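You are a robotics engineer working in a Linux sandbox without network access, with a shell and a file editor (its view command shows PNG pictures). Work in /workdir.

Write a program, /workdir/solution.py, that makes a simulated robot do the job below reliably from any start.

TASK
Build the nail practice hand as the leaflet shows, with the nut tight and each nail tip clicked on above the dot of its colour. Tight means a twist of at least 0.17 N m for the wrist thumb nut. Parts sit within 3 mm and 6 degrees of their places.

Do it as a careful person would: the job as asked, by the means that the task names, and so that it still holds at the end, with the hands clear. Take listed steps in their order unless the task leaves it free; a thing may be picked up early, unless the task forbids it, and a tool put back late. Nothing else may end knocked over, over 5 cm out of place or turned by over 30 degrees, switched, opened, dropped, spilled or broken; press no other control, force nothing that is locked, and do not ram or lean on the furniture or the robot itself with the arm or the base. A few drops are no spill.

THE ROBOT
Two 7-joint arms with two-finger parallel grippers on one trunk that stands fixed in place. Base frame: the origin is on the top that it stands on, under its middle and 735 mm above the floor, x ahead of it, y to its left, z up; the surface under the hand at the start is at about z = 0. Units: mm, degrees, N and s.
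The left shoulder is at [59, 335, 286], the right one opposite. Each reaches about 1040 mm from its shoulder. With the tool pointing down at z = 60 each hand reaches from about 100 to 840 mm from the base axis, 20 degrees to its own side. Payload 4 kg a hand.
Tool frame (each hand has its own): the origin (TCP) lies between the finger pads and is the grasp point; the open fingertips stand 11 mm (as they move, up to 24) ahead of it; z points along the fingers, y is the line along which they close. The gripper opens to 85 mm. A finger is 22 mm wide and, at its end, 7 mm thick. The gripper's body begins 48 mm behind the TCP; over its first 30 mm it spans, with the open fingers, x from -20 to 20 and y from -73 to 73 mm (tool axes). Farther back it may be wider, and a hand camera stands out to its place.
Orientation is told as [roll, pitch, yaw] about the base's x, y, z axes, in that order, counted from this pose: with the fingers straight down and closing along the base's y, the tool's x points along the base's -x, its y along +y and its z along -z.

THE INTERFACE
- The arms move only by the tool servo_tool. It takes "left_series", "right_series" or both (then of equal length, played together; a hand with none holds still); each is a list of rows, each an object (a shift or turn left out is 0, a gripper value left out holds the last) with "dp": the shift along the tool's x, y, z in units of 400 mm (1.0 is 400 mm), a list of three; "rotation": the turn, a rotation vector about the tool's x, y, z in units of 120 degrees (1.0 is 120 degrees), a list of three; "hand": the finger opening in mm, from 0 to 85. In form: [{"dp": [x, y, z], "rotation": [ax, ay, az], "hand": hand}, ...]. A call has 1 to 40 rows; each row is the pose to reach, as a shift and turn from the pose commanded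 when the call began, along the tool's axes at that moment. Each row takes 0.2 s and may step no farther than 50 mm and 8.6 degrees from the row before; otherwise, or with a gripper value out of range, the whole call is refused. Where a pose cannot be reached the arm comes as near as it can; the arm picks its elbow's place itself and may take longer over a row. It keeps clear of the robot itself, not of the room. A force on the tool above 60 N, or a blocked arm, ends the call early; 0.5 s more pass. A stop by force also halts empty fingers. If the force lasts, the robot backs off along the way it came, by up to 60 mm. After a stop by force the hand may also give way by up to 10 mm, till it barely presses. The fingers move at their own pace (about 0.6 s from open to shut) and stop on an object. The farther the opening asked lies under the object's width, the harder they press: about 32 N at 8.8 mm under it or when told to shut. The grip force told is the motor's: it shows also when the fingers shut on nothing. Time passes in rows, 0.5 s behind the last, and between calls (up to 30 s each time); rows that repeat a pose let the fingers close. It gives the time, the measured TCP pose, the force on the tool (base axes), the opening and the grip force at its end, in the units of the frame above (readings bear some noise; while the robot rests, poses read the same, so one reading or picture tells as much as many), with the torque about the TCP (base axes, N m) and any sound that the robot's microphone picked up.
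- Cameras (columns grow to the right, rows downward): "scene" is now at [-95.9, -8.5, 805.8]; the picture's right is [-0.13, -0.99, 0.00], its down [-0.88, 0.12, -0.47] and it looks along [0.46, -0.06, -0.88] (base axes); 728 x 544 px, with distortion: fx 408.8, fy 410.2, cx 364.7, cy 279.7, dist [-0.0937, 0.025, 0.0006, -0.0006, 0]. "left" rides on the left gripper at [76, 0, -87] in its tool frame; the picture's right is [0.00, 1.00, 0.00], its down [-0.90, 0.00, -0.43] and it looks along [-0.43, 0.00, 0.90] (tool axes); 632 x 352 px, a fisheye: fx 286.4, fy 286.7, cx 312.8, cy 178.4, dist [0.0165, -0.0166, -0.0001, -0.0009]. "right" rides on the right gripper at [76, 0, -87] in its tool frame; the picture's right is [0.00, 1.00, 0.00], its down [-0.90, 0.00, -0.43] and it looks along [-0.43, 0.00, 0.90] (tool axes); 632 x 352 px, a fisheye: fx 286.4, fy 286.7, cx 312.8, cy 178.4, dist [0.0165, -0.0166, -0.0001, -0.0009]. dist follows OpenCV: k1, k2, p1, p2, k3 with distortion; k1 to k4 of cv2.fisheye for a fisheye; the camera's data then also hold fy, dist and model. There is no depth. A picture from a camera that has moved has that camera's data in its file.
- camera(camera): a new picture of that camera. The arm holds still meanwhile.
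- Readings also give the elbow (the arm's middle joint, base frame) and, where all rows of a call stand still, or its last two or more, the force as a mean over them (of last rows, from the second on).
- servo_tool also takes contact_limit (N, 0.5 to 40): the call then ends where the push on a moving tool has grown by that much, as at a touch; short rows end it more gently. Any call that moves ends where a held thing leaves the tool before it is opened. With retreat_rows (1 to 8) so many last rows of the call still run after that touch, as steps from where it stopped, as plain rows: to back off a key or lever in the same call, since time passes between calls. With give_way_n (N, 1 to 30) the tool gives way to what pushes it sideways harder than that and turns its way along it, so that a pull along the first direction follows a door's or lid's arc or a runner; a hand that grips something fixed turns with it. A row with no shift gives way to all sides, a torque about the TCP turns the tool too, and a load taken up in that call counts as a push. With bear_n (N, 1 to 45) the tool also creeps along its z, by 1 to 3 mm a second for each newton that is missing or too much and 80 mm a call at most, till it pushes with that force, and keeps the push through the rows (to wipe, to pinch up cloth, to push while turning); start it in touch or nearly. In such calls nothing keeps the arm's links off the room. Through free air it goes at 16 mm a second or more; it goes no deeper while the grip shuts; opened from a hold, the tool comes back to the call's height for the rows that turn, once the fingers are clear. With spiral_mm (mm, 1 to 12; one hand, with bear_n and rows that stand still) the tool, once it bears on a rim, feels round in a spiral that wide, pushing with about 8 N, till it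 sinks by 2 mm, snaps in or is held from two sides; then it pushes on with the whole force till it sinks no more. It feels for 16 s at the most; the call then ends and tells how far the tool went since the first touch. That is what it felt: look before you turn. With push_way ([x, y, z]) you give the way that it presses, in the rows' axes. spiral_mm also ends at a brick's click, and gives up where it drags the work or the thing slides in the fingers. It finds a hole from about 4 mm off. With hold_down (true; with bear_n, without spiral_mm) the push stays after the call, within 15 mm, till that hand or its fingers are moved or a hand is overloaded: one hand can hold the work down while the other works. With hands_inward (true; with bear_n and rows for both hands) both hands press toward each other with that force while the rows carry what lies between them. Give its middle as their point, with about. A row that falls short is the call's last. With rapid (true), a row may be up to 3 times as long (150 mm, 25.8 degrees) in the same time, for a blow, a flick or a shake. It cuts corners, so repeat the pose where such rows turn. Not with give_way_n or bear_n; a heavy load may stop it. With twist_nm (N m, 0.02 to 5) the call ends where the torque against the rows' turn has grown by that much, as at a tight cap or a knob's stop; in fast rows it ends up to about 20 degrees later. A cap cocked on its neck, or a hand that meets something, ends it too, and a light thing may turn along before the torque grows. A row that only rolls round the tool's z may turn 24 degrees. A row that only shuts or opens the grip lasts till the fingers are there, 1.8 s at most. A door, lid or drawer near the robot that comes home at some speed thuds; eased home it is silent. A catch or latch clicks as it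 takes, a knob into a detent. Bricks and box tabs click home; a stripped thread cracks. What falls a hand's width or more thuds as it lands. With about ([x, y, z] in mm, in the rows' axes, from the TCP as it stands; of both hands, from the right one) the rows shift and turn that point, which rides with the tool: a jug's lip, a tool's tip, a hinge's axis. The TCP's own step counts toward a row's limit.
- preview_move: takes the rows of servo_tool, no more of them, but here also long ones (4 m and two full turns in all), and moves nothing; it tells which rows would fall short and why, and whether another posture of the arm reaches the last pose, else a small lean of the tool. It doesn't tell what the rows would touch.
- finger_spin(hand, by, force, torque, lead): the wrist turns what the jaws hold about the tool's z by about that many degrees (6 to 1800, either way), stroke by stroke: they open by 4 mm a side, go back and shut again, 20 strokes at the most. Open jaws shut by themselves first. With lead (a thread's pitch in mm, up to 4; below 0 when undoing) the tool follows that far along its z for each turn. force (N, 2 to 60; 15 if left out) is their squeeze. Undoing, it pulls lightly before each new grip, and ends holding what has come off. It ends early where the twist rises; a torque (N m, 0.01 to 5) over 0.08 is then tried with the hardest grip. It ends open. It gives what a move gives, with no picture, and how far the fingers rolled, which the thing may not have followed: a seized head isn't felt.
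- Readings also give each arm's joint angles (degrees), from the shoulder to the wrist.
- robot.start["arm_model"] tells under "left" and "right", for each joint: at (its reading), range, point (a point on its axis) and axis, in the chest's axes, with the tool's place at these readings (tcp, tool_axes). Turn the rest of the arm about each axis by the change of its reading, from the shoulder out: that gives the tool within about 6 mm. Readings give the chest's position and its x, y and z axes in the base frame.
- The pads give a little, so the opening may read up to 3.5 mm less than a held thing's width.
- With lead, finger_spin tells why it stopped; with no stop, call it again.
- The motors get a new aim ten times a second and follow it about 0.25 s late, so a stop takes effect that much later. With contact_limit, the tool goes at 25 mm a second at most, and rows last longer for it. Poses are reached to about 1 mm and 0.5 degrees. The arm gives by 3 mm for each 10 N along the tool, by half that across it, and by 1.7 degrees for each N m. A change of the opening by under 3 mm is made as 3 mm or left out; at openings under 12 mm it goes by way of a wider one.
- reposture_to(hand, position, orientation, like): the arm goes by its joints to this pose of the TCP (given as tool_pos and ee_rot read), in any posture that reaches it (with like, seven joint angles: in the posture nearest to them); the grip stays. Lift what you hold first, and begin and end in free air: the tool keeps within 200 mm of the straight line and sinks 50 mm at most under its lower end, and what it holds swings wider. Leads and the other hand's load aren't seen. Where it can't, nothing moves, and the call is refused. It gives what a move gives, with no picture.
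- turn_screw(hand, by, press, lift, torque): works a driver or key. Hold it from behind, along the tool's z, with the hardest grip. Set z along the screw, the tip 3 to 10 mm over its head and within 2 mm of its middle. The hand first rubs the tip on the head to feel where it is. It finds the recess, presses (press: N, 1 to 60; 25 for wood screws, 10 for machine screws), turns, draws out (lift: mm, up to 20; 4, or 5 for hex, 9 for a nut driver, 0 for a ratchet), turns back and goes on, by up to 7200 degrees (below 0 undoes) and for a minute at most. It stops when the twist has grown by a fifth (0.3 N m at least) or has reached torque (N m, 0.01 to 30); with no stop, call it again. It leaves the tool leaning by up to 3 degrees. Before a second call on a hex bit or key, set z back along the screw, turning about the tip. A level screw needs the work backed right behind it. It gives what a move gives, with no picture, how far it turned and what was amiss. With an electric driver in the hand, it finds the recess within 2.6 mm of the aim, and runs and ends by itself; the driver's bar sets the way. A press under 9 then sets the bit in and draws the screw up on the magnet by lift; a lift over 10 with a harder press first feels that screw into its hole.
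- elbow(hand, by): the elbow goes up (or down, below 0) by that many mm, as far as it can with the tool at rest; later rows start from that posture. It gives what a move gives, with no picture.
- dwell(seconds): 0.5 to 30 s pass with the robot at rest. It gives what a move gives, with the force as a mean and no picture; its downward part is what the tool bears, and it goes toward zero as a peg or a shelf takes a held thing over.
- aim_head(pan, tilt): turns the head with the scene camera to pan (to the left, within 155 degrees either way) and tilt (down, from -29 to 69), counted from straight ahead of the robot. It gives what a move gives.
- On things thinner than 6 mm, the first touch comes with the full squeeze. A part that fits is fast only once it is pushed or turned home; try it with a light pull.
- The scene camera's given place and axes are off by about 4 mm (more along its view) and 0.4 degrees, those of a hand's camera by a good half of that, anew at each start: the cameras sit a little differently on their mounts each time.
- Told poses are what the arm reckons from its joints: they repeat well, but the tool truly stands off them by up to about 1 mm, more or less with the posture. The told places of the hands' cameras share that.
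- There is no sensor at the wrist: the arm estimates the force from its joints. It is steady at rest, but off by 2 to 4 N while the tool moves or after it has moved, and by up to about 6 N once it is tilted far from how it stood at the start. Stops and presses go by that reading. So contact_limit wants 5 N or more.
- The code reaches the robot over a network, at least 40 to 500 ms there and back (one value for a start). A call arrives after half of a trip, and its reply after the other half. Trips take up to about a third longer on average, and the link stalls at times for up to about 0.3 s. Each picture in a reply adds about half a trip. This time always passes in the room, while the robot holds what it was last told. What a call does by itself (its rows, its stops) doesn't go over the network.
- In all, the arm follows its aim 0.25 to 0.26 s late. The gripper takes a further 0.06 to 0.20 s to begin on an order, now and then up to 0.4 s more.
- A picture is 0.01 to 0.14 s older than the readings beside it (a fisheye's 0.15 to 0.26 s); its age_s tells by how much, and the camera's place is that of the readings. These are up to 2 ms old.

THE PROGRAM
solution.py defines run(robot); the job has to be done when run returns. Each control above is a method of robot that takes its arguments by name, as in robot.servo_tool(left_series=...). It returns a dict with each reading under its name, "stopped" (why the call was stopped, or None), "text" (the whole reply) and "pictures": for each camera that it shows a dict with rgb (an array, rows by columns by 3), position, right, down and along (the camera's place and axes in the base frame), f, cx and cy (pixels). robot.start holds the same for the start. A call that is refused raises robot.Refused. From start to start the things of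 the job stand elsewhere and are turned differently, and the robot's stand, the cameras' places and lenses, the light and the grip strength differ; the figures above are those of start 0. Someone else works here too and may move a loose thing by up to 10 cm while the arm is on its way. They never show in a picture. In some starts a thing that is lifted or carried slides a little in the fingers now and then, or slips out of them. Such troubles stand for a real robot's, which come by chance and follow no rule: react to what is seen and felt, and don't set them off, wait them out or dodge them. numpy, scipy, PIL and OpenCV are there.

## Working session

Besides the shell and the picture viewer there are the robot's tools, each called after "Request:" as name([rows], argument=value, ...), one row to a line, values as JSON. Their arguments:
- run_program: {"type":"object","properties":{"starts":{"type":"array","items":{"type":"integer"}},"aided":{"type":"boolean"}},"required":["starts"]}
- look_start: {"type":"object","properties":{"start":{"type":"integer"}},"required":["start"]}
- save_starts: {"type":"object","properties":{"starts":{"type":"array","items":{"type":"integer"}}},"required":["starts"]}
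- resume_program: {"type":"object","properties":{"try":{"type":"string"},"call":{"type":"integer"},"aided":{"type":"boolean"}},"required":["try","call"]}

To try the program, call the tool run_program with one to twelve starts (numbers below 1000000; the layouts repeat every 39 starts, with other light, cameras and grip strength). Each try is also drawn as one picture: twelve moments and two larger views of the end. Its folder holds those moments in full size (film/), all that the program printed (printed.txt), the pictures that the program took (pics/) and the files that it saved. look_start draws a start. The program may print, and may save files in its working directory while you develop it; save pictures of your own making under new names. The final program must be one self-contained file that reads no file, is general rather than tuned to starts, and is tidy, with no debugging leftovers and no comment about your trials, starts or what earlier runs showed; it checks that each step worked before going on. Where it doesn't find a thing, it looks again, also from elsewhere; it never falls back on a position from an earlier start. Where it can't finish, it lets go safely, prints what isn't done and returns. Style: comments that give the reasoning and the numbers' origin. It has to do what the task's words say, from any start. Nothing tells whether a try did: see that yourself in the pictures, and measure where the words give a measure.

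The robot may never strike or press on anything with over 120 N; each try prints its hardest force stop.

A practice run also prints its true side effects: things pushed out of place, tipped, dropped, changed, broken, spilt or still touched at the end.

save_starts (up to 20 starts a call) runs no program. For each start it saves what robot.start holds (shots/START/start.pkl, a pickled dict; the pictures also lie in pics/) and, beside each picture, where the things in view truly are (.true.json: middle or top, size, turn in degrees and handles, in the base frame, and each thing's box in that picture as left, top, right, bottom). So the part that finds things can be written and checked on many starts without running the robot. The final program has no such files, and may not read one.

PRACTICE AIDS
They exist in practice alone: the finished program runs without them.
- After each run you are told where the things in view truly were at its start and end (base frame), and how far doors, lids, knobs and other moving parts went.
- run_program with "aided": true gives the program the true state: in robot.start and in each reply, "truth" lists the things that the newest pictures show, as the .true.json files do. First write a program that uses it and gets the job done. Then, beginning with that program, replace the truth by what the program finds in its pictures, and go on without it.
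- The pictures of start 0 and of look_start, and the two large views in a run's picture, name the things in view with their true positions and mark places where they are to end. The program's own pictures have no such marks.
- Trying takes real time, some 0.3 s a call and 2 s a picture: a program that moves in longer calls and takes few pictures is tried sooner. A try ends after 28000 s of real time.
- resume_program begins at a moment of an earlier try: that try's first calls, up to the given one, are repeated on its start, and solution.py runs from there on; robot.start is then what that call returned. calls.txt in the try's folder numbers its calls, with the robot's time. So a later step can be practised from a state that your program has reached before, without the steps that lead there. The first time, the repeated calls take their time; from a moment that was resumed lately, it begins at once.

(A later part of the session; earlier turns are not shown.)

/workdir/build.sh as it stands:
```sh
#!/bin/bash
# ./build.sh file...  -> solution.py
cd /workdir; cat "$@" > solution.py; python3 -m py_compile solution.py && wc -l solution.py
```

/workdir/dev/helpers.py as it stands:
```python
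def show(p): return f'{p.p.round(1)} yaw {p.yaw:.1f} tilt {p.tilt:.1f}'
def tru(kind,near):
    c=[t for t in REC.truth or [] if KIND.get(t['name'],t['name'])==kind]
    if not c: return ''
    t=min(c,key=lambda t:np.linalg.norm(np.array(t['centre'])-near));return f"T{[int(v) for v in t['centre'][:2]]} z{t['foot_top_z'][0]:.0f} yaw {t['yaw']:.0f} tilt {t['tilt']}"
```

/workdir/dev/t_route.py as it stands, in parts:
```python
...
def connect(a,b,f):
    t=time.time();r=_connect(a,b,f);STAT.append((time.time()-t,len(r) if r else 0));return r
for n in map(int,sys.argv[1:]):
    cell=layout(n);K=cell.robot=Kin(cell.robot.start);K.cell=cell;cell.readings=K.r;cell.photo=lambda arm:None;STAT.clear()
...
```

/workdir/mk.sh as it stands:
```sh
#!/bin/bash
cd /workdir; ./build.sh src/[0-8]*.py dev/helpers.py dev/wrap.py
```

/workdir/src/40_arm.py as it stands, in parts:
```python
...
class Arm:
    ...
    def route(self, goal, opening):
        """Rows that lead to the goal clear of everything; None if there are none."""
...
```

```bash
cd /workdir/dev; export OMP_NUM_THREADS=1 OPENBLAS_NUM_THREADS=1; sed -i 's/^for n in map(int,sys.argv\[1:\]):/import lib;lib.connect=connect\nfor n in map(int,sys.argv[1:]):/' t_route.py; (timeout 570 python3 t_route.py 0 2 3 6 13 15 17 18 23 24 25 > ../tmp/r1.txt 2>&1 &  timeout 570 python3 t_route.py 1 4 5 7 8 9 10 11 12 14 16 19 20 21 22 > ../tmp/r2.txt 2>&1; wait); cat ../tmp/r1.txt ../tmp/r2.txt | cut -c1-220
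```

```text
== 0 13
   | palm | slide  r(-10,30,r0) [0, 0, 45] | take 7 l(-55,30,r0) turn 59 | 1s
   | back | slide  l(-11,58,r0) [-130, 52, -75] | take 5 r(112,0,r20) l(112,-20,r0) turn -30 | 7s
   | nut | carry  l(-17,20,r0) [-443, -104, -13] | take 0 l(0,0,r0) turn 4 | 5s
   | teal tip | 1view | carry  l(11,-30,r0) [84, 13, -11] | take 0 l(0,0,r0) turn -22 | 2s
   routes 74 via 12 fail 0 max s 0.2 rows 1356 total 18s
== 2 13
   | palm | slide  r(-180,-20,r0) [-13, 0, -15] | take 7 r(-105,-20,r0) turn -166 | 1s
   | back | 1view | slide  r(45,40,r0) [-117, 0, -90] | take 2 r(78,20,r0) l(78,-0,r20) turn -91 | 14s
   | nut | carry  l(109,-20,r0) [-399, -62, 11] | take 0 l(0,0,r0) turn 89 | 6s
   | white tip | 1view | slide  r(58,0,r0) [0, 24, 0] | take 2 r(148,0,r0) turn -38 | 1s
   routes 76 via 20 fail 0 max s 0.3 rows 1702 total 26s
== 3 13
   | palm | slide  r(-13,20,r0) [0, 0, 30] | take 7 l(122,-30,r0) turn 152 | 1s
   | back | slide  r(47,50,r0) [-130, 39, -90] | take 2 r(77,20,r0) l(77,-0,r20) turn -88 | 9s
   | teal tip | 1view | slide  r(37,-30,r0) [0, 48, 0] | 1view | take 2 r(112,0,r0) turn -44 | 2s
   routes 70 via 13 fail 0 max s 0.4 rows 1477 total 16s
== 6 13
   | palm | slide  l(-25,30,r0) [0, 0, -30] | take 7 r(-130,-30,r0) turn 49 | 1s
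   | long finger | slide  l(-87,0,r0) [0, 12, 0] | take 0 l(3,0,r0) turn -78 | 4s
   | back | slide  r(5,50,r0) [-130, 65, 0] | take 5 l(-115,-0,r-20) r(-121,-15,r-4) turn 19 | 5s
   | nut | carry  l(-14,50,r0) [-626, -154, 44] | take 0 l(0,0,r0) turn -81 | 6s
   | pink tip | slide  r(107,0,r0) [0, -18, 0] | take 0 l(-163,0,r0) turn 88 | 3s
   | teal tip | 1view | carry  l(-15,-30,r0) [75, -5, -15] | take 0 l(-30,0,r0) turn -77 | 2s
   routes 83 via 19 fail 0 max s 0.5 rows 1518 total 23s
== 13 13
   | palm | slide  r(-180,-20,r0) [-13, 0, -15] | take 7 r(-105,-20,r0) turn -170 | 1s
   | back | 1view | slide  r(45,40,r0) [-117, 0, -90] | take 2 r(78,20,r0) l(78,-0,r20) turn -95 | 10s
   | teal tip | 1view | slide  r(60,-20,r0) [0, 42, 0] | 1view | take 2 r(-45,0,r0) turn 104 | 2s
   routes 71 via 15 fail 0 max s 0.4 rows 1516 total 17s
== 15 13
   | palm | slide  r(29,20,r0) [-13, 0, -30] | take 7 r(-121,-30,r0) turn 15 | 1s
   | back | 1view | slide  l(4,58,r0) [-130, -13, -75] | 1view | take 2 r(67,20,r0) l(67,0,r20) turn -95 | 7s
   | purple tip | 1view | slide  r(10,0,r0) [36, -6, 0] | take 5 r(100,-10,r0) turn 145 | 1s
   routes 70 via 15 fail 0 max s 0.5 rows 1480 total 13s
== 17 13
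   | palm | 1view | take 10 r(-114,-30,r0) turn 27 | 0s
   | back | slide  r(14,40,r0) [-104, 91, 15] | take 5 l(-118,-0,r-20) r(-116,-20,r0) turn 49 | 7s
   | nut | carry  l(-9,40,r0) [-549, -99, 7] | take 0 l(148,0,r0) turn 125 | 6s
   | pink tip | 1view | slide  r(20,-20,r0) [0, 60, 0] | take 2 r(125,0,r0) turn 154 | 3s
   | purple tip | slide  r(83,0,r0) [0, -24, 0] | take 0 l(173,0,r0) turn 91 | 3s
   routes 74 via 15 fail 0 max s 0.8 rows 1353 total 21s
== 18 13
   | palm | slide  r(-11,30,r0) [0, 26, 30] | take 7 l(-41,30,r0) turn -44 | 1s
   | back | slide  r(11,58,r0) [-143, -13, -45] | 1view | take 5 l(-105,0,r-20) r(-104,-10,r-8) turn 24 | 11s
   | nut | carry  l(-21,20,r0) [-423, 3, -8] | take 0 l(-89,0,r0) turn 4 | 5s
   | purple tip | slide  r(39,0,r0) [24, 12, 0] | take 0 l(129,0,r0) turn 137 | 3s
   routes 76 via 16 fail 0 max s 0.4 rows 1410 total 23s
== 23 13
   | palm | 1view | take 10 r(-107,-30,r0) turn 16 | 1s
   | back | slide  r(32,50,r0) [-111, 61, -70] | slide  l(-38,30,r0) [-26, 13, -15] | take 2 r(70,20,r0) l(70,0,r20) turn -83 | 11s
   | nut | carry  l(-17,30,r0) [-485, -90, -13] | take 0 l(60,0,r0) turn -151 | 6s
   | white tip | slide  r(33,0,r0) [-12, 18, 0] | take 2 r(-177,0,r0) turn -73 | 2s
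   | pink tip | slide  l(152,0,r0) [0, -18, 0] | take 0 l(32,0,r0) turn 63 | 2s
elbow left [-38.24935058  39.4414232  -82.96333428  79.30024792  55.09633015
  75.36940541 149.56960719]
  -> [-38.24935058  39.4414232  -82.96333428  79.30024792  55.09633015
  75.36940541 149.56960719]
   routes 81 via 19 fail 0 max s 0.6 rows 1681 total 25s
== 24 13
   | palm | 1view | take 11 r(-107,-30,r0) turn 19 | 0s
   | back | slide  r(13,40,r0) [-130, 65, 0] | take 5 l(-113,-0,r-20) r(-107,-15,r-4) turn 19 | 5s
   | nut | carry  r(42,50,r0) [-533, -81, 48] | take 0 l(-30,0,r0) turn -58 | 6s
   | teal tip | slide  r(45,0,r0) [-18, 12, 0] | take 1 r(75,0,r0) turn 171 | 1s
   routes 73 via 17 fail 0 max s 0.9 rows 1462 total 16s
== 25 13
   | palm | slide  r(28,20,r0) [-13, -13, -15] | take 8 r(-107,-30,r0) turn 17 | 1s
   | back | 1view | slide  r(13,40,r0) [-130, 39, 0] | take 3 l(-74,15,r-4) r(-72,-0,r-20) turn 2 | 5s
   | nut | carry  l(-162,-30,r0) [-445, -92, 12] | take 0 r(120,0,r0) turn 150 | 6s
   | white tip | 1view | take 4 r(55,-10,r0) turn 56 | 0s
   | pink tip | slide  l(-68,0,r0) [0, -18, 0] | take 0 l(22,0,r0) turn -106 | 4s
   routes 77 via 20 fail 0 max s 0.5 rows 1537 total 19s
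== 1 13
   | back | slide  l(-93,0,r0) [-26, -104, 0] | take 2 r(72,20,r0) l(72,-10,r0) turn 6 | 4s
   | pink tip | slide  l(-10,0,r0) [18, 0, 0] | take 0 r(80,0,r0) turn -71 | 3s
   routes 72 via 7 fail 0 max s 0.1 rows 1354 total 9s
== 4 13
   | back | slide  l(-78,0,r0) [0, -65, 0] | take 3 r(87,20,r0) l(87,-10,r0) turn -99 | 5s
   | nut | carry  l(36,-10,r0) [80, 21, 6] | take 0 l(72,0,r0) turn -159 | 4s
   | teal tip | 1view | take 3 l(64,-10,r0) turn -177 | 0s
   routes 72 via 11 fail 0 max s 0.6 rows 1485 total 11s
== 5 13
   | finger | slide  r(93,0,r0) [0, -12, 0] | take 0 r(-177,0,r0) turn -156 | 4s
   | back | slide  l(75,0,r0) [-39, -117, -60] | 1view | take 3 r(99,20,r0) l(105,0,r0) turn -99 | 8s
   | red tip | 1view | slide  l(-4,0,r0) [12, 12, 0] | take 2 l(131,0,r0) turn -69 | 1s
   | white tip | slide  l(13,0,r0) [24, -18, 0] | take 2 r(103,0,r0) turn -76 | 4s
   routes 74 via 6 fail 0 max s 0.1 rows 1355 total 19s
== 7 13
   | back | slide  l(-100,0,r0) [-26, -91, 0] | take 2 r(68,20,r0) l(68,-10,r0) turn 9 | 4s
   | teal tip | slide  l(-100,0,r0) [-12, 0, 0] | take 4 l(-10,-10,r0) turn -17 | 2s
   routes 71 via 3 fail 0 max s 0.1 rows 1234 total 8s
== 8 13
   | back | slide  l(-89,0,r0) [-39, -104, 0] | take 2 r(76,20,r0) l(76,-10,r0) turn 0 | 4s
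   | red tip | slide  l(149,0,r0) [24, 0, 0] | take 0 l(-121,0,r0) turn 178 | 3s
   | white tip | slide  l(-65,0,r0) [0, 18, 0] | take 1 r(25,0,r0) turn -3 | 3s
   | pink tip | 1view@seat | 0s
   routes 72 via 3 fail 0 max s 0.0 rows 1233 total 12s
== 9 13
   | back | slide  l(-115,0,r0) [-26, -91, 0] | take 2 r(62,20,r0) l(56,-10,r0) turn -58 | 4s
   | white tip | slide  l(-65,0,r0) [18, 0, 0] | take 0 r(25,0,r0) turn -87 | 2s
   | purple tip | slide  l(179,0,r0) [0, -24, 0] | take 0 l(-166,0,r0) turn 74 | 2s
   routes 74 via 6 fail 0 max s 0.0 rows 1391 total 11s
== 10 13
   | back | slide  l(-88,0,r0) [-39, -78, 0] | take 2 r(77,20,r0) l(77,-10,r0) turn -3 | 4s
   | nut | 1view | carry  l(30,-30,r0) [169, 80, 2] | take 1 l(-148,0,r0) turn 147 | 3s
   | pink tip | slide  l(157,0,r0) [18, 0, 0] | take 1 r(67,0,r0) turn 118 | 3s
   | teal tip | 1view | slide  l(40,0,r0) [-12, 12, 0] | take 4 l(130,-20,r0) turn -157 | 2s
   routes 77 via 9 fail 0 max s 0.1 rows 1468 total 13s
== 11 13
   | thumb | slide  l(3,0,r0) [-24, 0, 0] | take 2 r(93,10,r0) turn -39 | 5s
   | back | slide  l(-80,0,r0) [-13, -91, 0] | take 2 r(85,20,r0) l(85,-10,r0) turn -12 | 4s
   | nut | carry  l(-108,20,r0) [66, 42, -2] | take 0 l(-110,0,r0) turn 108 | 3s
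   | purple tip | slide  l(-29,0,r0) [24, 0, 0] | take 0 r(61,0,r0) turn -72 | 3s
   routes 78 via 5 fail 0 max s 0.1 rows 1415 total 17s
== 12 13
   | back | slide  l(-75,0,r0) [-26, -104, 0] | 1view | take 2 r(90,20,r0) l(90,-10,r0) turn -30 | 4s
   | pink tip | slide  l(-4,0,r0) [18, 0, 0] | take 0 r(86,0,r0) turn -95 | 3s
   routes 66 via 2 fail 0 max s 0.0 rows 1096 total 9s
== 14 13
   | back | slide  l(10,0,r0) [-39, -78, 0] | 1view | take 3 r(94,20,r0) l(100,0,r0) turn -90 | 3s
   | nut | carry  l(22,-20,r0) [82, 50, 12] | take 1 l(-56,0,r0) turn 66 | 3s
   | red tip | slide  l(-176,0,r0) [24, -24, 0] | take 0 l(-86,0,r0) turn 152 | 3s
   | white tip | slide  l(-33,0,r0) [0, -18, 0] | take 6 r(-168,20,r0) turn -161 | 2s
   | purple tip | 1view | slide  l(19,-10,r0) [-12, 0, 0] | 1view | take 6 l(4,-20,r0) turn -3 | 1s
   | teal tip | 1view@seat | 0s
   routes 75 via 8 fail 0 max s 0.1 rows 1380 total 13s
== 16 13
   | long finger | slide  r(-86,0,r0) [0, -24, 0] | take 0 r(4,0,r0) turn -172 | 3s
   | back | slide  l(-57,0,r0) [39, -104, 15] | take 2 l(-127,0,r0) r(-128,-20,r0) turn 138 | 15s
   routes 66 via 4 fail 0 max s 0.3 rows 1351 total 21s
== 19 13
   | long finger | slide  l(-174,0,r0) [-12, 0, 0] | take 0 l(-84,0,r0) turn -5 | 3s
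   | back | slide  l(-86,0,r0) [-39, -104, 0] | 1view | take 2 r(79,20,r0) l(79,-10,r0) turn -99 | 5s
   | nut | 1view | carry  l(80,-10,r0) [168, 9, 14] | take 0 l(94,0,r0) turn 171 | 3s
   | red tip | slide  l(-3,0,r0) [24, 0, 0] | take 0 r(87,0,r0) turn -126 | 4s
   | pink tip | carry  r(129,-30,r0) [-3, -27, -9] | take 0 l(-60,0,r0) turn 151 | 2s
   routes 76 via 6 fail 0 max s 0.2 rows 1337 total 18s
== 20 13
   | back | slide  l(-92,0,r0) [-13, -91, 0] | take 2 r(73,20,r0) l(73,-10,r0) turn 13 | 4s
   | pink tip | slide  r(85,0,r0) [0, -12, 0] | take 0 r(175,0,r0) turn -158 | 3s
   routes 71 via 6 fail 0 max s 0.1 rows 1203 total 10s
== 21 13
   | finger | slide  r(-73,0,r0) [0, -12, 0] | take 1 r(17,0,r0) turn -109 | 3s
   | back | slide  l(75,0,r0) [0, -117, 0] | take 4 r(60,20,r0) l(60,-10,r0) turn 112 | 5s
   | nut | carry  l(19,-30,r0) [165, 13, 11] | take 0 l(-0,0,r0) turn 97 | 3s
   | teal tip | 1view | take 2 l(109,0,r0) turn 142 | 0s
   routes 69 via 4 fail 0 max s 0.1 rows 1220 total 13s
== 22 13
   | back | slide  l(-36,0,r0) [0, -91, 0] | take 0 l(-106,0,r0) r(-108,-20,r0) turn -43 | 4s
   | red tip | slide  l(64,0,r0) [18, 0, 0] | take 0 l(154,0,r0) turn -87 | 2s
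   | pink tip | slide  l(-62,0,r0) [12, -12, 0] | take 0 r(28,0,r0) turn -11 | 3s
   | purple tip | 1view | take 6 l(33,10,r0) turn 149 | 0s
   routes 75 via 7 fail 0 max s 0.1 rows 1494 total 12s
```

```bash
cd /workdir; ./mk.sh
```

```text
2335 solution.py
```

Request:
run_program(starts=[0,1,2,3,4,5,6,8,14,16,17,25], aided=true)

```text
start 0: the program ran to its end; ended at 2560 s after 1212 calls; force stops 0; side effects: none; picture: runs/020_start0/film.png
truly, at the start (base frame, mm): practice hand rest middle [547.0, 73.0, 31.0], turned -86.0 degrees; palm piece middle [790.0, -15.0, 16.0], turned 170.0 degrees; practice thumb middle [301.0, 24.0, 12.0], turned 91.0 degrees; practice finger middle [373.0, -43.0, 12.0], turned 169.0 degrees; practice long finger middle [265.0, -68.0, 12.0], turned -180.0 degrees; practice finger middle [190.0, -102.0, 12.0], turned 92.0 degrees; practice little finger middle [314.0, -54.0, 12.0], turned 180.0 degrees; hand back piece middle [924.0, -53.0, 10.0], turned 19.0 degrees; red nail tip middle [378.0, 30.0, 8.0], turned 172.0 degrees; white nail tip middle [377.0, 115.0, 4.0], turned -143.0 degrees; pink nail tip middle [164.0, 57.0, 8.0], turned 152.0 degrees; purple nail tip middle [104.0, 101.0, 4.0], turned -108.0 degrees; teal nail tip middle [91.0, 27.0, 4.0], turned -79.0 degrees; wrist thumb nut middle [798.0, 84.0, 11.0], turned -77.0 degrees; practice hand leaflet middle [499.0, -314.0, 133.0], turned 178.0 degrees; finger parts tray middle [265.0, -35.0, 5.0], turned -180.0 degrees
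truly, at the end (base frame, mm): practice hand rest middle [546.0, 72.0, 31.0], turned -86.0 degrees; palm piece middle [593.0, 87.0, 26.0], turned -86.0 degrees; practice thumb middle [582.0, 25.0, 34.0], turned -31.0 degrees; practice finger middle [517.0, 43.0, 34.0], turned -67.0 degrees; practice long finger middle [503.0, 72.0, 34.0], turned -81.0 degrees; practice finger middle [510.0, 103.0, 34.0], turned -95.0 degrees; practice little finger middle [526.0, 134.0, 34.0], turned -113.0 degrees; hand back piece middle [592.0, 87.0, 44.0], turned -86.0 degrees; red nail tip middle [569.0, 2.0, 41.0], turned -30.0 degrees; white nail tip middle [488.0, 20.0, 38.0], turned -42.0 degrees; pink nail tip middle [460.0, 65.0, 41.0], turned -80.0 degrees; purple nail tip middle [474.0, 107.0, 41.0], turned -95.0 degrees; teal nail tip middle [498.0, 145.0, 41.0], turned -113.0 degrees; wrist thumb nut middle [625.0, 93.0, 57.0], turned -167.0 degrees; day cream jar middle [370.0, -590.0, 217.0], turned -180.0 degrees; hand cream tube middle [290.0, -590.0, 252.0], turned 180.0 degrees
truly, parts that move: card reader enter key slides from 0 (shut) to 2 (open) mm: -0 at the start, -0 to -0 on the way, -0 at the end; card reader five key slides from 0 (shut) to 2 (open) mm: -0 at the start, -0 to -0 on the way, -0 at the end; card reader cancel key slides from 0 (shut) to 2 (open) mm: -0 at the start, -0 to -0 on the way, -0 at the end
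0.3 -0.   0.1  0.1  0.1 -0.1] [ 0.  -3.3 -0.9]
  gripped 14.0 32.0 [ 0.2 -0.9  0.  -0.   0.   0.3] 0.95
  in hand [-0.1  0.1 -0. ] [-0.  -0.2  0.1] 0.87 0.67 0.42 [174.1  43.4  43.8] yaw -86.2 tilt 0.1 T[174, 44] z44 yaw -87 tilt 0
  in hand [-0.7  0.1 -0.6] [-0.1 -8.7  0.2] 0.63 0.74 0.55 [174.7  43.5  43.3] yaw -86.2 tilt 8.6 T[174, 44] z44 yaw -87 tilt 0
-- mount teal tip [('left', [3.0, 0.0])] None 1165
  stock [('teal tip', [174.0, 45.0], 0.95)] dropped []
  ways 0.654 0.273
  located teal tip [174.   44.6   3.6] yaw -87.7 tilt 0.0 0.96 1.00 0.30 T[174, 45] z4 yaw -88 tilt 0
  colour {'teal tip': 0.1}
  at grip [ 0.1  0.1 -0.4  0.2  0.  -0.1] [-2.4  0.7 -0.5]
  gripped 14.0 31.2 [-0.  -0.6  0.   0.   0.   0.4] 0.88
  rest [546.4  72.2  -0.2] yaw -86.0 tilt 0.0 0.93 0.41 T[546, 72] z0 yaw -86 tilt 0
  base little finger [ 1.1 -0.1  0.8  0.   0.  -0.3] 0.92 0.52 T[525, 134] z26 yaw -112 tilt 0 [524.6 133.5  26.7] yaw -112.4 tilt 0.0
  in hand [-0.2  0.1 -0. ] [-0.   0.1  0.3] 0.67 0.50 0.52 [496.2 144.7  69.9] yaw -111.7 tilt 0.0 T[497, 145] z70 yaw -112 tilt 0
  in hand [-1.4  0.2  0.6] [-0.1 -7.8  0.7] 0.63 0.57 0.54 [497.4 144.1  70.6] yaw -111.3 tilt 7.9 T[497, 145] z70 yaw -112 tilt 0
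  touch [ 0.4 -0.3  0.4 -0.2 -0.1 -0.2] [-0.3 -0.1  4.6] 0
  push [499.5 144.4  62. ] [-2.6  1.1 12.5] 0
  push [499.6 144.3  62. ] [-3.8  1.6 16.4] 0
  push [499.6 144.3  61.9] [-4.8  2.2 20.2] 0
  rest [546.5  72.1  -0.3] yaw -86.0 tilt 0.0 0.94 0.43 T[546, 72] z0 yaw -86 tilt 0
  base little finger [ 1.  -0.2  0.9  0.   0.  -0.7] 0.92 0.52 T[526, 134] z26 yaw -112 tilt 0 [524.6 133.4  26.6] yaw -112.7 tilt 0.0
  in hand [-0.2  0.1 -0. ] [-0.   0.1  0.4] 0.71 0.52 0.52 [496.6 144.6  69.8] yaw -111.9 tilt 0.1 T[497, 145] z70 yaw -112 tilt 1
  in hand [-1.4  0.3  0.6] [-0.1 -9.  -0.1] 0.77 0.61 0.47 [497.7 143.8  70.5] yaw -112.3 tilt 9.0 T[497, 145] z70 yaw -112 tilt 1
  touch [ 0.2 -0.3  1.6 -0.1 -0.   0.2] [-1.5  1.4  6.6] 0
  touch [ 0.6 -0.3  0.3 -0.1 -0.1  0.2] [-0.3  1.7  3.2] 0
  push [499.5 144.6  61.9] [-1.3  2.5  9.7] 0
  push [499.6 144.5  61.9] [-3.7  3.6 17.6] 0
  push [499.6 144.4  61.9] [-4.3  3.9 19.6] 0
  [1205] servo_tool heard: snap
  push [499.3 144.4  60.4] [-5.4  3.9 20.3] 1
  rest [546.9  72.3  -0.4] yaw -86.1 tilt 0.0 0.94 0.41 T[546, 72] z0 yaw -86 tilt 0
  sits teal tip [0.4 0.  0.1 0.  0.  0.5] 0.97 1.00 T[498, 145] z37 yaw -113 tilt 0 wanted [497.3 144.6  36.1] yaw -112.2 tilt 0.0
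Not done: white tip.
calls 1213 real 2996 cpu 328 t 2559.9

start 1: the program ran to its end; ended at 3772 s after 1433 calls; force stops 0; side effects: none; picture: runs/020_start1/film.png
truly, at the start (base frame, mm): practice hand rest middle [335.0, 223.0, 31.0], turned -87.0 degrees; palm piece middle [419.0, 439.0, 16.0], turned -93.0 degrees; practice thumb middle [402.0, -134.0, 12.0], turned -90.0 degrees; practice finger middle [411.0, 13.0, 12.0], turned -90.0 degrees; practice long finger middle [418.0, -85.0, 12.0], turned -90.0 degrees; practice finger middle [390.0, -197.0, 12.0], turned -72.0 degrees; practice little finger middle [404.0, -36.0, 12.0], turned -90.0 degrees; hand back piece middle [425.0, 569.0, 10.0], turned -93.0 degrees; red nail tip middle [294.0, -15.0, 8.0], turned 106.0 degrees; white nail tip middle [247.0, -231.0, 4.0], turned 59.0 degrees; pink nail tip middle [281.0, -85.0, 8.0], turned -10.0 degrees; purple nail tip middle [232.0, 34.0, 4.0], turned 27.0 degrees; teal nail tip middle [310.0, -258.0, 4.0], turned 178.0 degrees; wrist thumb nut middle [318.0, 626.0, 11.0], turned 116.0 degrees; practice hand leaflet middle [652.0, 290.0, 133.0], turned -91.0 degrees; finger parts tray middle [385.0, -85.0, 5.0], turned -90.0 degrees
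truly, at the end (base frame, mm): practice hand rest middle [333.0, 32.0, 37.0], turned -8.0 degrees; palm piece middle [328.0, 80.0, 32.0], turned -8.0 degrees; practice thumb middle [386.0, 57.0, 40.0], turned 49.0 degrees; practice finger middle [295.0, 3.0, 40.0], turned -17.0 degrees; practice long finger middle [325.0, -11.0, 40.0], turned -2.0 degrees; practice finger middle [355.0, -3.0, 40.0], turned 11.0 degrees; practice little finger middle [269.0, 23.0, 40.0], turned -34.0 degrees; hand back piece middle [328.0, 80.0, 50.0], turned -8.0 degrees; red nail tip middle [407.0, 39.0, 47.0], turned 49.0 degrees; white nail tip middle [363.0, -39.0, 47.0], turned 14.0 degrees; pink nail tip middle [324.0, -55.0, 47.0], turned -1.0 degrees; purple nail tip middle [230.0, 18.0, 4.0], turned 29.0 degrees; teal nail tip middle [311.0, -258.0, 4.0], turned 177.0 degrees; wrist thumb nut middle [329.0, 113.0, 63.0], turned 108.0 degrees; palm parts tray middle [388.0, 502.0, 5.0], turned -93.0 degrees
truly, parts that move: card reader enter key slides from 0 (shut) to 2 (open) mm: -0 at the start, -0 to -0 on the way, -0 at the end; card reader cancel key slides from 0 (shut) to 2 (open) mm: -0 at the start, -0 to -0 on the way, -0 at the end
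9 506.8   0.1] yaw 86.6 tilt 0.0', np.float64(0.97)), 'grey tray': ('[387.5 -87.2  -0. ] yaw 89.7 tilt 0.0', np.float64(0.72))}
survey 0.93 {'rest': ('[ 892.4 -165.1   -0. ] yaw 91.5 tilt 0.0', np.float64(0.29)), 'green tray': ('[393.9 505.7   0. ] yaw 86.6 tilt 0.0', np.float64(0.98)), 'grey tray': ('[387.5 -87.2  -0. ] yaw 89.7 tilt 0.0', np.float64(0.72))}
survey 0.93 {'rest': ('[ 892.4 -165.1   -0. ] yaw 91.5 tilt 0.0', np.float64(0.29)), 'green tray': ('[393.9 505.7   0. ] yaw 86.6 tilt 0.0', np.float64(0.98)), 'grey tray': ('[388.5 -86.3   0. ] yaw 89.8 tilt 0.0', np.float64(0.73))}
survey 0.93 {'rest': ('[ 892.4 -165.1   -0. ] yaw 91.5 tilt 0.0', np.float64(0.29)), 'green tray': ('[393.9 505.7   0. ] yaw 86.6 tilt 0.0', np.float64(0.98)), 'grey tray': ('[388.5 -86.3   0. ] yaw 89.8 tilt 0.0', np.float64(0.73))}
survey 0.93 {'rest': ('[ 892.4 -165.1   -0. ] yaw 91.5 tilt 0.0', np.float64(0.29)), 'green tray': ('[393.9 505.7   0. ] yaw 86.6 tilt 0.0', np.float64(0.98)), 'grey tray': ('[388.5 -86.3   0. ] yaw 89.8 tilt 0.0', np.float64(0.73))}
Trying again: the leaflet, the rest or a tray is not to be seen.
survey 0.92 {'rest': ('[ 891.5 -165.3   -0. ] yaw 91.1 tilt 0.0', np.float64(0.27)), 'green tray': ('[396.8 506.9   0.1] yaw 86.6 tilt 0.0', np.float64(0.97)), 'grey tray': ('[387.3 -87.2  -0. ] yaw 89.8 tilt 0.0', np.float64(0.73))}
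survey 0.93 {'rest': ('[ 883.7 -165.5   -0. ] yaw 89.1 tilt 0.0', np.float64(0.28)), 'green tray': ('[394.  505.9   0.1] yaw 86.6 tilt 0.0', np.float64(0.98)), 'grey tray': ('[387.3 -87.2  -0. ] yaw 89.8 tilt 0.0', np.float64(0.73))}
survey 0.93 {'rest': ('[ 892.6 -248.8   -0. ] yaw 88.2 tilt 0.0', np.float64(0.29)), 'green tray': ('[394.  505.9   0.1] yaw 86.6 tilt 0.0', np.float64(0.98)), 'grey tray': ('[387.3 -87.2  -0. ] yaw 89.8 tilt 0.0', np.float64(0.73))}
survey 0.93 {'rest': ('[ 892.6 -248.8   -0. ] yaw 88.2 tilt 0.0', np.float64(0.29)), 'green tray': ('[394.  505.9   0.1] yaw 86.6 tilt 0.0', np.float64(0.98)), 'grey tray': ('[387.3 -87.2  -0. ] yaw 89.8 tilt 0.0', np.float64(0.73))}
survey 0.93 {'rest': ('[ 892.6 -248.8   -0. ] yaw 88.2 tilt 0.0', np.float64(0.29)), 'green tray': ('[394.  505.9   0.1] yaw 86.6 tilt 0.0', np.float64(0.98)), 'grey tray': ('[387.3 -87.2  -0. ] yaw 89.8 tilt 0.0', np.float64(0.73))}
Trying again: the leaflet, the rest or a tray is not to be seen.
Going on without it: the teal tip could not be put on.
Not done: pink tip, purple tip, teal tip.
calls 1434 real 4728 cpu 1282 t 3771.3

start 2: the program ran to its end; ended at 1939 s after 866 calls; force stops 0; side effects: none; picture: runs/020_start2/film.png
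truly, at the start (base frame, mm): practice hand rest middle [541.0, 28.0, 31.0], turned -1.0 degrees; palm piece middle [768.0, -67.0, 16.0], turned 180.0 degrees; practice thumb middle [228.0, -76.0, 12.0], turned -164.0 degrees; practice finger middle [358.0, -88.0, 12.0], turned -9.0 degrees; practice long finger middle [270.0, -65.0, 12.0], turned -180.0 degrees; practice finger middle [172.0, -59.0, 12.0], turned -180.0 degrees; practice little finger middle [337.0, 22.0, 12.0], turned -169.0 degrees; hand back piece middle [898.0, -67.0, 10.0], turned 180.0 degrees; red nail tip middle [383.0, 119.0, 4.0], turned 94.0 degrees; white nail tip middle [94.0, 84.0, 4.0], turned 58.0 degrees; pink nail tip middle [276.0, 34.0, 8.0], turned -119.0 degrees; purple nail tip middle [142.0, 172.0, 4.0], turned -33.0 degrees; teal nail tip middle [177.0, 28.0, 8.0], turned -145.0 degrees; wrist thumb nut middle [759.0, 105.0, 7.0], turned -101.0 degrees; practice hand leaflet middle [491.0, -303.0, 133.0], turned 178.0 degrees; finger parts tray middle [270.0, -32.0, 5.0], turned -180.0 degrees
truly, at the end (base frame, mm): practice hand rest middle [542.0, 28.0, 31.0], turned -1.0 degrees; palm piece middle [531.0, 75.0, 26.0], turned -1.0 degrees; practice thumb middle [592.0, 59.0, 34.0], turned 55.0 degrees; practice finger middle [508.0, -6.0, 34.0], turned -10.0 degrees; practice long finger middle [540.0, -17.0, 34.0], turned 6.0 degrees; practice finger middle [569.0, -4.0, 34.0], turned 21.0 degrees; practice little finger middle [479.0, 11.0, 34.0], turned -26.0 degrees; hand back piece middle [531.0, 75.0, 44.0], turned 0.0 degrees; red nail tip middle [614.0, 43.0, 41.0], turned 55.0 degrees; white nail tip middle [603.0, -132.0, 4.0], turned -30.0 degrees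; pink nail tip middle [545.0, -60.0, 41.0], turned 5.0 degrees; purple nail tip middle [502.0, -42.0, 41.0], turned -10.0 degrees; teal nail tip middle [466.0, -16.0, 41.0], turned -25.0 degrees; wrist thumb nut middle [527.0, 108.0, 57.0], turned -117.0 degrees; day cream jar middle [370.0, -590.0, 217.0], turned -180.0 degrees; payment card middle [490.0, -550.0, 185.0], turned 90.0 degrees
truly, parts that move: card reader enter key slides from 0 (shut) to 2 (open) mm: -0 at the start, -0 to -0 on the way, -0 at the end; card reader cancel key slides from 0 (shut) to 2 (open) mm: -0 at the start, -0 to -0 on the way, -0 at the end; card reader five key slides from 0 (shut) to 2 (open) mm: -0 at the start, -0 to -0 on the way, -0 at the end
.0
== teal tip 800
-- mount teal tip [('left', [-54.0, 0.0])] None 800
  stock [('teal tip', [177.0, 28.0], 0.97)] dropped []
  ways 0.637 0.308
  located teal tip [177.2  28.    4.1] yaw -145.0 tilt 0.0 0.95 1.00 0.32 T[177, 28] z4 yaw -145 tilt 0
  colour {'teal tip': 0.2}
  at grip [-0.  -0.4 -0.1 -0.1  0.2 -0.1] [-1.5  0.6 -0.8]
  gripped 14.0 35.0 [-0.  -0.3 -0.   0.   0.  -1.4] 0.97
  rest [542.5  28.4  -0.1] yaw -0.8 tilt 0.0 0.86 0.40 T[542, 28] z0 yaw -1 tilt 0
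  base little finger [ 0.5 -0.4  1.  -0.   0.   0.5] 0.92 0.53 T[479, 10] z26 yaw -27 tilt 0 [479.9  10.3  26.8] yaw -26.5 tilt 0.0
  in hand [-0.3  0.5 -0.1] [-0.  -0.   0.3] 0.93 0.49 0.33 [463.8 -15.6  69.2] yaw -26.5 tilt 0.4 T[463, -16] z69 yaw -25 tilt 0
  in hand [-0.   0.6 -0.5] [-0.  -0.3  0.7] 0.95 0.49 0.31 [463.7 -15.9  68.8] yaw -26.0 tilt 0.6 T[463, -16] z69 yaw -25 tilt 0
  touch [ 0.5 -0.1  0.4  0.2 -0.2 -0. ] [ 0.5 -0.2  6.1] 0
  push [467.6 -14.9  62.4] [-1.6  1.5 13.3] 0
  push [467.6 -15.   62.4] [-2.8  2.5 17. ] 0
  push [467.6 -15.1  62.4] [-3.8  3.3 20.6] 0
  rest [542.4  28.4  -0.2] yaw -0.8 tilt 0.0 0.90 0.43 T[542, 28] z0 yaw -1 tilt 0
  base little finger [ 0.3 -0.5  0.8 -0.   0.   0.9] 0.92 0.52 T[479, 10] z26 yaw -26 tilt 0 [479.6  10.2  26.6] yaw -26.1 tilt 0.0
  in hand [-0.1 -0.2 -0. ] [ 0.  -0.   0.1] 0.89 0.51 0.39 [466.3 -14.6  69.9] yaw -26.8 tilt 0.3 T[465, -15] z69 yaw -26 tilt 1
  in hand [ 0.2 -0.3 -0.5] [ 0.  -0.5  0.4] 0.90 0.51 0.38 [466.1 -14.9  69.5] yaw -26.4 tilt 0.3 T[465, -15] z69 yaw -26 tilt 1
  touch [-0.2 -0.2  2.6 -0.2 -0.1  0.2] [-0.7 -0.1  6.7] 0
  touch [ 0.2 -0.3  0.9 -0.1 -0.1 -0.2] [-2.1 -0.7  5.7] 0
  push [467.4 -15.4  62.7] [-4.4  1.  13. ] 0
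  push [467.5 -15.5  62.6] [-6.   2.4 18.6] 0
  push [467.5 -15.5  62.6] [-6.5  2.9 20.3] 0
  rest [542.4  28.6  -0.6] yaw -0.9 tilt 0.0 0.91 0.42 T[542, 28] z0 yaw -1 tilt 0
  sits teal tip [ 0.6 -1.8  0.4 -0.   0.   1.2] 0.96 1.00 T[466, -16] z38 yaw -25 tilt 0 wanted [466.1 -14.8  35.9] yaw -27.0 tilt 0.0
  rest [542.3  28.3  -0.2] yaw -0.9 tilt 0.0 0.89 0.39 T[542, 28] z0 yaw -1 tilt 0
  sits teal tip [ 1.1 -1.5  2.8  0.   0.   1.7] 0.88 1.00 T[466, -16] z38 yaw -25 tilt 0 wanted [466.1 -15.   36.3] yaw -27.0 tilt 0.0
  push [467.4 -16.4  71. ] [-2.4  0.   0.3] 0
  push [468.  -17.1  69.5] [-2.6 -1.   2.9] 0
  push [468.  -17.1  69.3] [-4.2  0.1 10.3] 0
  [861] servo_tool heard: snap
  push [467.6 -17.2  67.8] [-5.3  1.  14.8] 1
Not done: white tip.
calls 867 real 2792 cpu 306 t 1938.9

start 3: the program ran to its end; ended at 1202 s after 583 calls; force stops 0; side effects: none; picture: runs/020_start3/film.png
truly, at the start (base frame, mm): practice hand rest middle [554.0, 59.0, 31.0], turned 4.0 degrees; palm piece middle [775.0, -86.0, 16.0], turned -178.0 degrees; practice thumb middle [216.0, -52.0, 12.0], turned 180.0 degrees; practice finger middle [371.0, -39.0, 12.0], turned 150.0 degrees; practice long finger middle [265.0, -68.0, 12.0], turned 180.0 degrees; practice finger middle [167.0, -61.0, 12.0], turned -180.0 degrees; practice little finger middle [314.0, -54.0, 12.0], turned 180.0 degrees; hand back piece middle [905.0, -82.0, 10.0], turned -178.0 degrees; red nail tip middle [292.0, 55.0, 8.0], turned 175.0 degrees; white nail tip middle [186.0, 54.0, 8.0], turned -131.0 degrees; pink nail tip middle [363.0, 35.0, 8.0], turned -180.0 degrees; purple nail tip middle [239.0, 34.0, 8.0], turned 102.0 degrees; teal nail tip middle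 [91.0, 37.0, 4.0], turned 22.0 degrees; wrist thumb nut middle [731.0, 165.0, 7.0], turned -97.0 degrees; practice hand leaflet middle [500.0, -307.0, 133.0], turned -177.0 degrees; finger parts tray middle [265.0, -35.0, 5.0], turned 180.0 degrees
truly, at the end (base frame, mm): practice hand rest middle [554.0, 59.0, 31.0], turned 4.0 degrees; palm piece middle [540.0, 105.0, 26.0], turned 5.0 degrees; practice thumb middle [602.0, 95.0, 34.0], turned 60.0 degrees; practice finger middle [524.0, 21.0, 34.0], turned -5.0 degrees; practice long finger middle [557.0, 14.0, 34.0], turned 9.0 degrees; practice finger middle [585.0, 30.0, 34.0], turned 25.0 degrees; practice little finger middle [494.0, 36.0, 34.0], turned -22.0 degrees; hand back piece middle [540.0, 105.0, 44.0], turned 5.0 degrees; red nail tip middle [626.0, 81.0, 41.0], turned 61.0 degrees; white nail tip middle [601.0, -3.0, 41.0], turned 27.0 degrees; pink nail tip middle [564.0, -29.0, 41.0], turned 10.0 degrees; purple nail tip middle [521.0, -15.0, 41.0], turned -5.0 degrees; teal nail tip middle [483.0, 9.0, 41.0], turned -20.0 degrees; wrist thumb nut middle [532.0, 137.0, 57.0], turned -101.0 degrees; day cream jar middle [370.0, -590.0, 217.0], turned -180.0 degrees; payment card middle [490.0, -550.0, 185.0], turned 90.0 degrees
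truly, parts that move: card reader enter key slides from 0 (shut) to 2 (open) mm: -0 at the start, -0 to -0 on the way, -0 at the end; card reader cancel key slides from 0 (shut) to 2 (open) mm: -0 at the start, -0 to -0 on the way, -0 at the end; card reader five key slides from 0 (shut) to 2 (open) mm: -0 at the start, -0 to -0 on the way, -0 at the end
554, 59] z0 yaw 4 tilt 0
  sits purple tip [ 0.7 -0.5  0.2 -0.   0.  -0.5] 0.97 1.00 T[521, -15] z37 yaw -5 tilt 0 wanted [520.5 -14.5  36.6] yaw -4.8 tilt 0.0
== teal tip 527
-- slide teal tip [('right', [38.0, -30.0])] [89.6 85.3 -0.1] yaw 22.8 tilt 0.0 527
  stock [('teal tip', [89.0, 37.0], 0.93)] dropped []
  ways 0.618 0.432
  located teal tip [89.3 36.7 -0.1] yaw 22.5 tilt 0.0 0.95 1.00 0.33 T[91, 37] z0 yaw 22 tilt 0
  colour {'teal tip': 0.1}
  pressed [ 0.3  0.3 -2.9  0.1  0.2 -0.2] [-1.  -0.1  0.2]
  slid [ 0.3 48.6  0.   0.   0.   0.3] [-0.4 -1.8 -0.6]
  stock [('teal tip', [43.0, 84.0], 0.93)] dropped []
  now [89.6 85.3 -0.1] yaw 22.8 tilt 0.0 T[44, 84] z0 yaw 24 tilt 0
-- slide teal tip [('right', [68.0, -10.0])] [ 67.4 101.9  -0.2] yaw 22.6 tilt 0.0 545
  stock [('teal tip', [43.0, 83.0], 0.93)] dropped []
  ways 0.623 0.325
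  located teal tip [43.1 83.4 -0.3] yaw 22.6 tilt 0.0 0.94 1.00 0.32 T[44, 84] z0 yaw 24 tilt 0
  colour {'teal tip': 0.2}
  pressed [-0.1  0.8  0.1  0.   0.1 -0.2] [-0.4 -1.6  7.1]
  slid [24.3 18.5  0.   0.   0.  -0.1] [-4.7 -1.2  5.5]
  stock [('teal tip', [67.0, 102.0], 0.97)] dropped []
  now [ 67.4 101.9  -0.3] yaw 22.6 tilt 0.0 T[67, 102] z0 yaw 24 tilt 0
-- mount teal tip [('right', [113.0, 0.0])] None 558
  stock [('teal tip', [67.0, 102.0], 0.96)] dropped []
  ways 0.717 0.385
  located teal tip [ 67.1 102.   -0.3] yaw 24.1 tilt 0.0 0.97 1.00 0.26 T[67, 102] z0 yaw 24 tilt 0
  colour {'teal tip': 0.1}
  at grip [-0.1  0.1 -0.2 -0.2 -0.1  0.1] [ 1.3 -0.4  0.3]
  gripped 13.9 44.2 [ 0.6  0.1 -0.   0.   0.  -1.3] 0.74
  rest [554.   59.4  -0.4] yaw 4.6 tilt 0.0 0.95 0.41 T[554, 59] z0 yaw 4 tilt 0
  base little finger [ 1.  -0.   0.7 -0.   0.  -0.1] 0.94 0.51 T[494, 36] z26 yaw -22 tilt 0 [493.8  35.8  26.3] yaw -21.6 tilt 0.0
  in hand [-0.1  0.3 -0. ] [-0.  -0.3  0.2] 0.81 0.52 0.42 [483.1   9.   69.7] yaw -21.8 tilt 0.2 T[483, 9] z70 yaw -21 tilt 0
  in hand [-0.2  0.5  0. ] [-0.1 -3.7 -0. ] 0.84 0.52 0.40 [483.3   9.1  69.8] yaw -22.1 tilt 3.6 T[483, 9] z70 yaw -21 tilt 0
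  touch [ 0.1  0.3  0.2  0.  -0.   0.2] [ 1.1 -0.5  4.6] 0
  [575] servo_tool heard: snap
  push [483.1  10.5  61.6] [-0.8 -2.1 10. ] 1
  rest [553.5  59.8  -0.8] yaw 4.5 tilt 0.0 0.96 0.39 T[554, 59] z0 yaw 4 tilt 0
  sits teal tip [ 0.9 -0.7 -0.3  0.   0.   1.9] 0.98 0.91 T[483, 9] z37 yaw -20 tilt 0 wanted [481.7   9.4  35.7] yaw -21.6 tilt 0.0
The hand is built, its nut tight and all tips clicked on.
calls 584 real 1924 cpu 109 t 1201.7

start 4: the program ran to its end; ended at 1136 s after 519 calls; force stops 0; side effects: none; picture: runs/020_start4/film.png
truly, at the start (base frame, mm): practice hand rest middle [219.0, 144.0, 31.0], turned -177.0 degrees; palm piece middle [312.0, 425.0, 16.0], turned -78.0 degrees; practice thumb middle [357.0, -192.0, 12.0], turned -95.0 degrees; practice finger middle [349.0, -30.0, 12.0], turned -111.0 degrees; practice long finger middle [318.0, -135.0, 12.0], turned -90.0 degrees; practice finger middle [311.0, -233.0, 12.0], turned -90.0 degrees; practice little finger middle [304.0, -86.0, 12.0], turned -90.0 degrees; hand back piece middle [286.0, 552.0, 10.0], turned -78.0 degrees; red nail tip middle [195.0, -71.0, 8.0], turned 171.0 degrees; white nail tip middle [217.0, -202.0, 8.0], turned 28.0 degrees; pink nail tip middle [215.0, -37.0, 8.0], turned -90.0 degrees; purple nail tip middle [205.0, -122.0, 8.0], turned 8.0 degrees; teal nail tip middle [140.0, -232.0, 4.0], turned -26.0 degrees; wrist thumb nut middle [196.0, 495.0, 11.0], turned -24.0 degrees; practice hand leaflet middle [551.0, 118.0, 133.0], turned -95.0 degrees; payment card middle [800.0, 90.0, 185.0], turned -180.0 degrees
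truly, at the end (base frame, mm): practice hand rest middle [219.0, 144.0, 31.0], turned -177.0 degrees; palm piece middle [232.0, 98.0, 26.0], turned -178.0 degrees; practice thumb middle [171.0, 109.0, 34.0], turned -120.0 degrees; practice finger middle [189.0, 175.0, 34.0], turned -155.0 degrees; practice long finger middle [219.0, 189.0, 34.0], turned -171.0 degrees; practice finger middle [252.0, 180.0, 34.0], turned 173.0 degrees; practice little finger middle [281.0, 164.0, 34.0], turned 157.0 degrees; hand back piece middle [232.0, 97.0, 44.0], turned -177.0 degrees; red nail tip middle [147.0, 123.0, 41.0], turned -120.0 degrees; white nail tip middle [174.0, 207.0, 41.0], turned -156.0 degrees; pink nail tip middle [212.0, 232.0, 41.0], turned -171.0 degrees; purple nail tip middle [256.0, 217.0, 41.0], turned 174.0 degrees; teal nail tip middle [292.0, 191.0, 41.0], turned 157.0 degrees; wrist thumb nut middle [238.0, 64.0, 57.0], turned 153.0 degrees; till plug middle [800.0, 540.0, 197.0], turned -180.0 degrees; desk bell middle [810.0, -530.0, 216.0], turned -180.0 degrees
truly, parts that move: card reader cancel key slides from 0 (shut) to 2 (open) mm: -0 at the start, -0 to -0 on the way, -0 at the end; card reader enter key slides from 0 (shut) to 2 (open) mm: -0 at the start, -0 to -0 on the way, -0 at the end
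   4.2] yaw 8.7 tilt 0.0 0.98 1.00 0.21 T[205, -122] z4 yaw 8 tilt 0
  colour {'purple tip': 0.2}
  at grip [ 0.2  0.2  0.5 -0.1  0.1 -0. ] [ 0.5 -1.  -0.1]
  gripped 13.9 41.4 [ 0.  -0.1 -0.  -0.   0.  -0.9] 0.95
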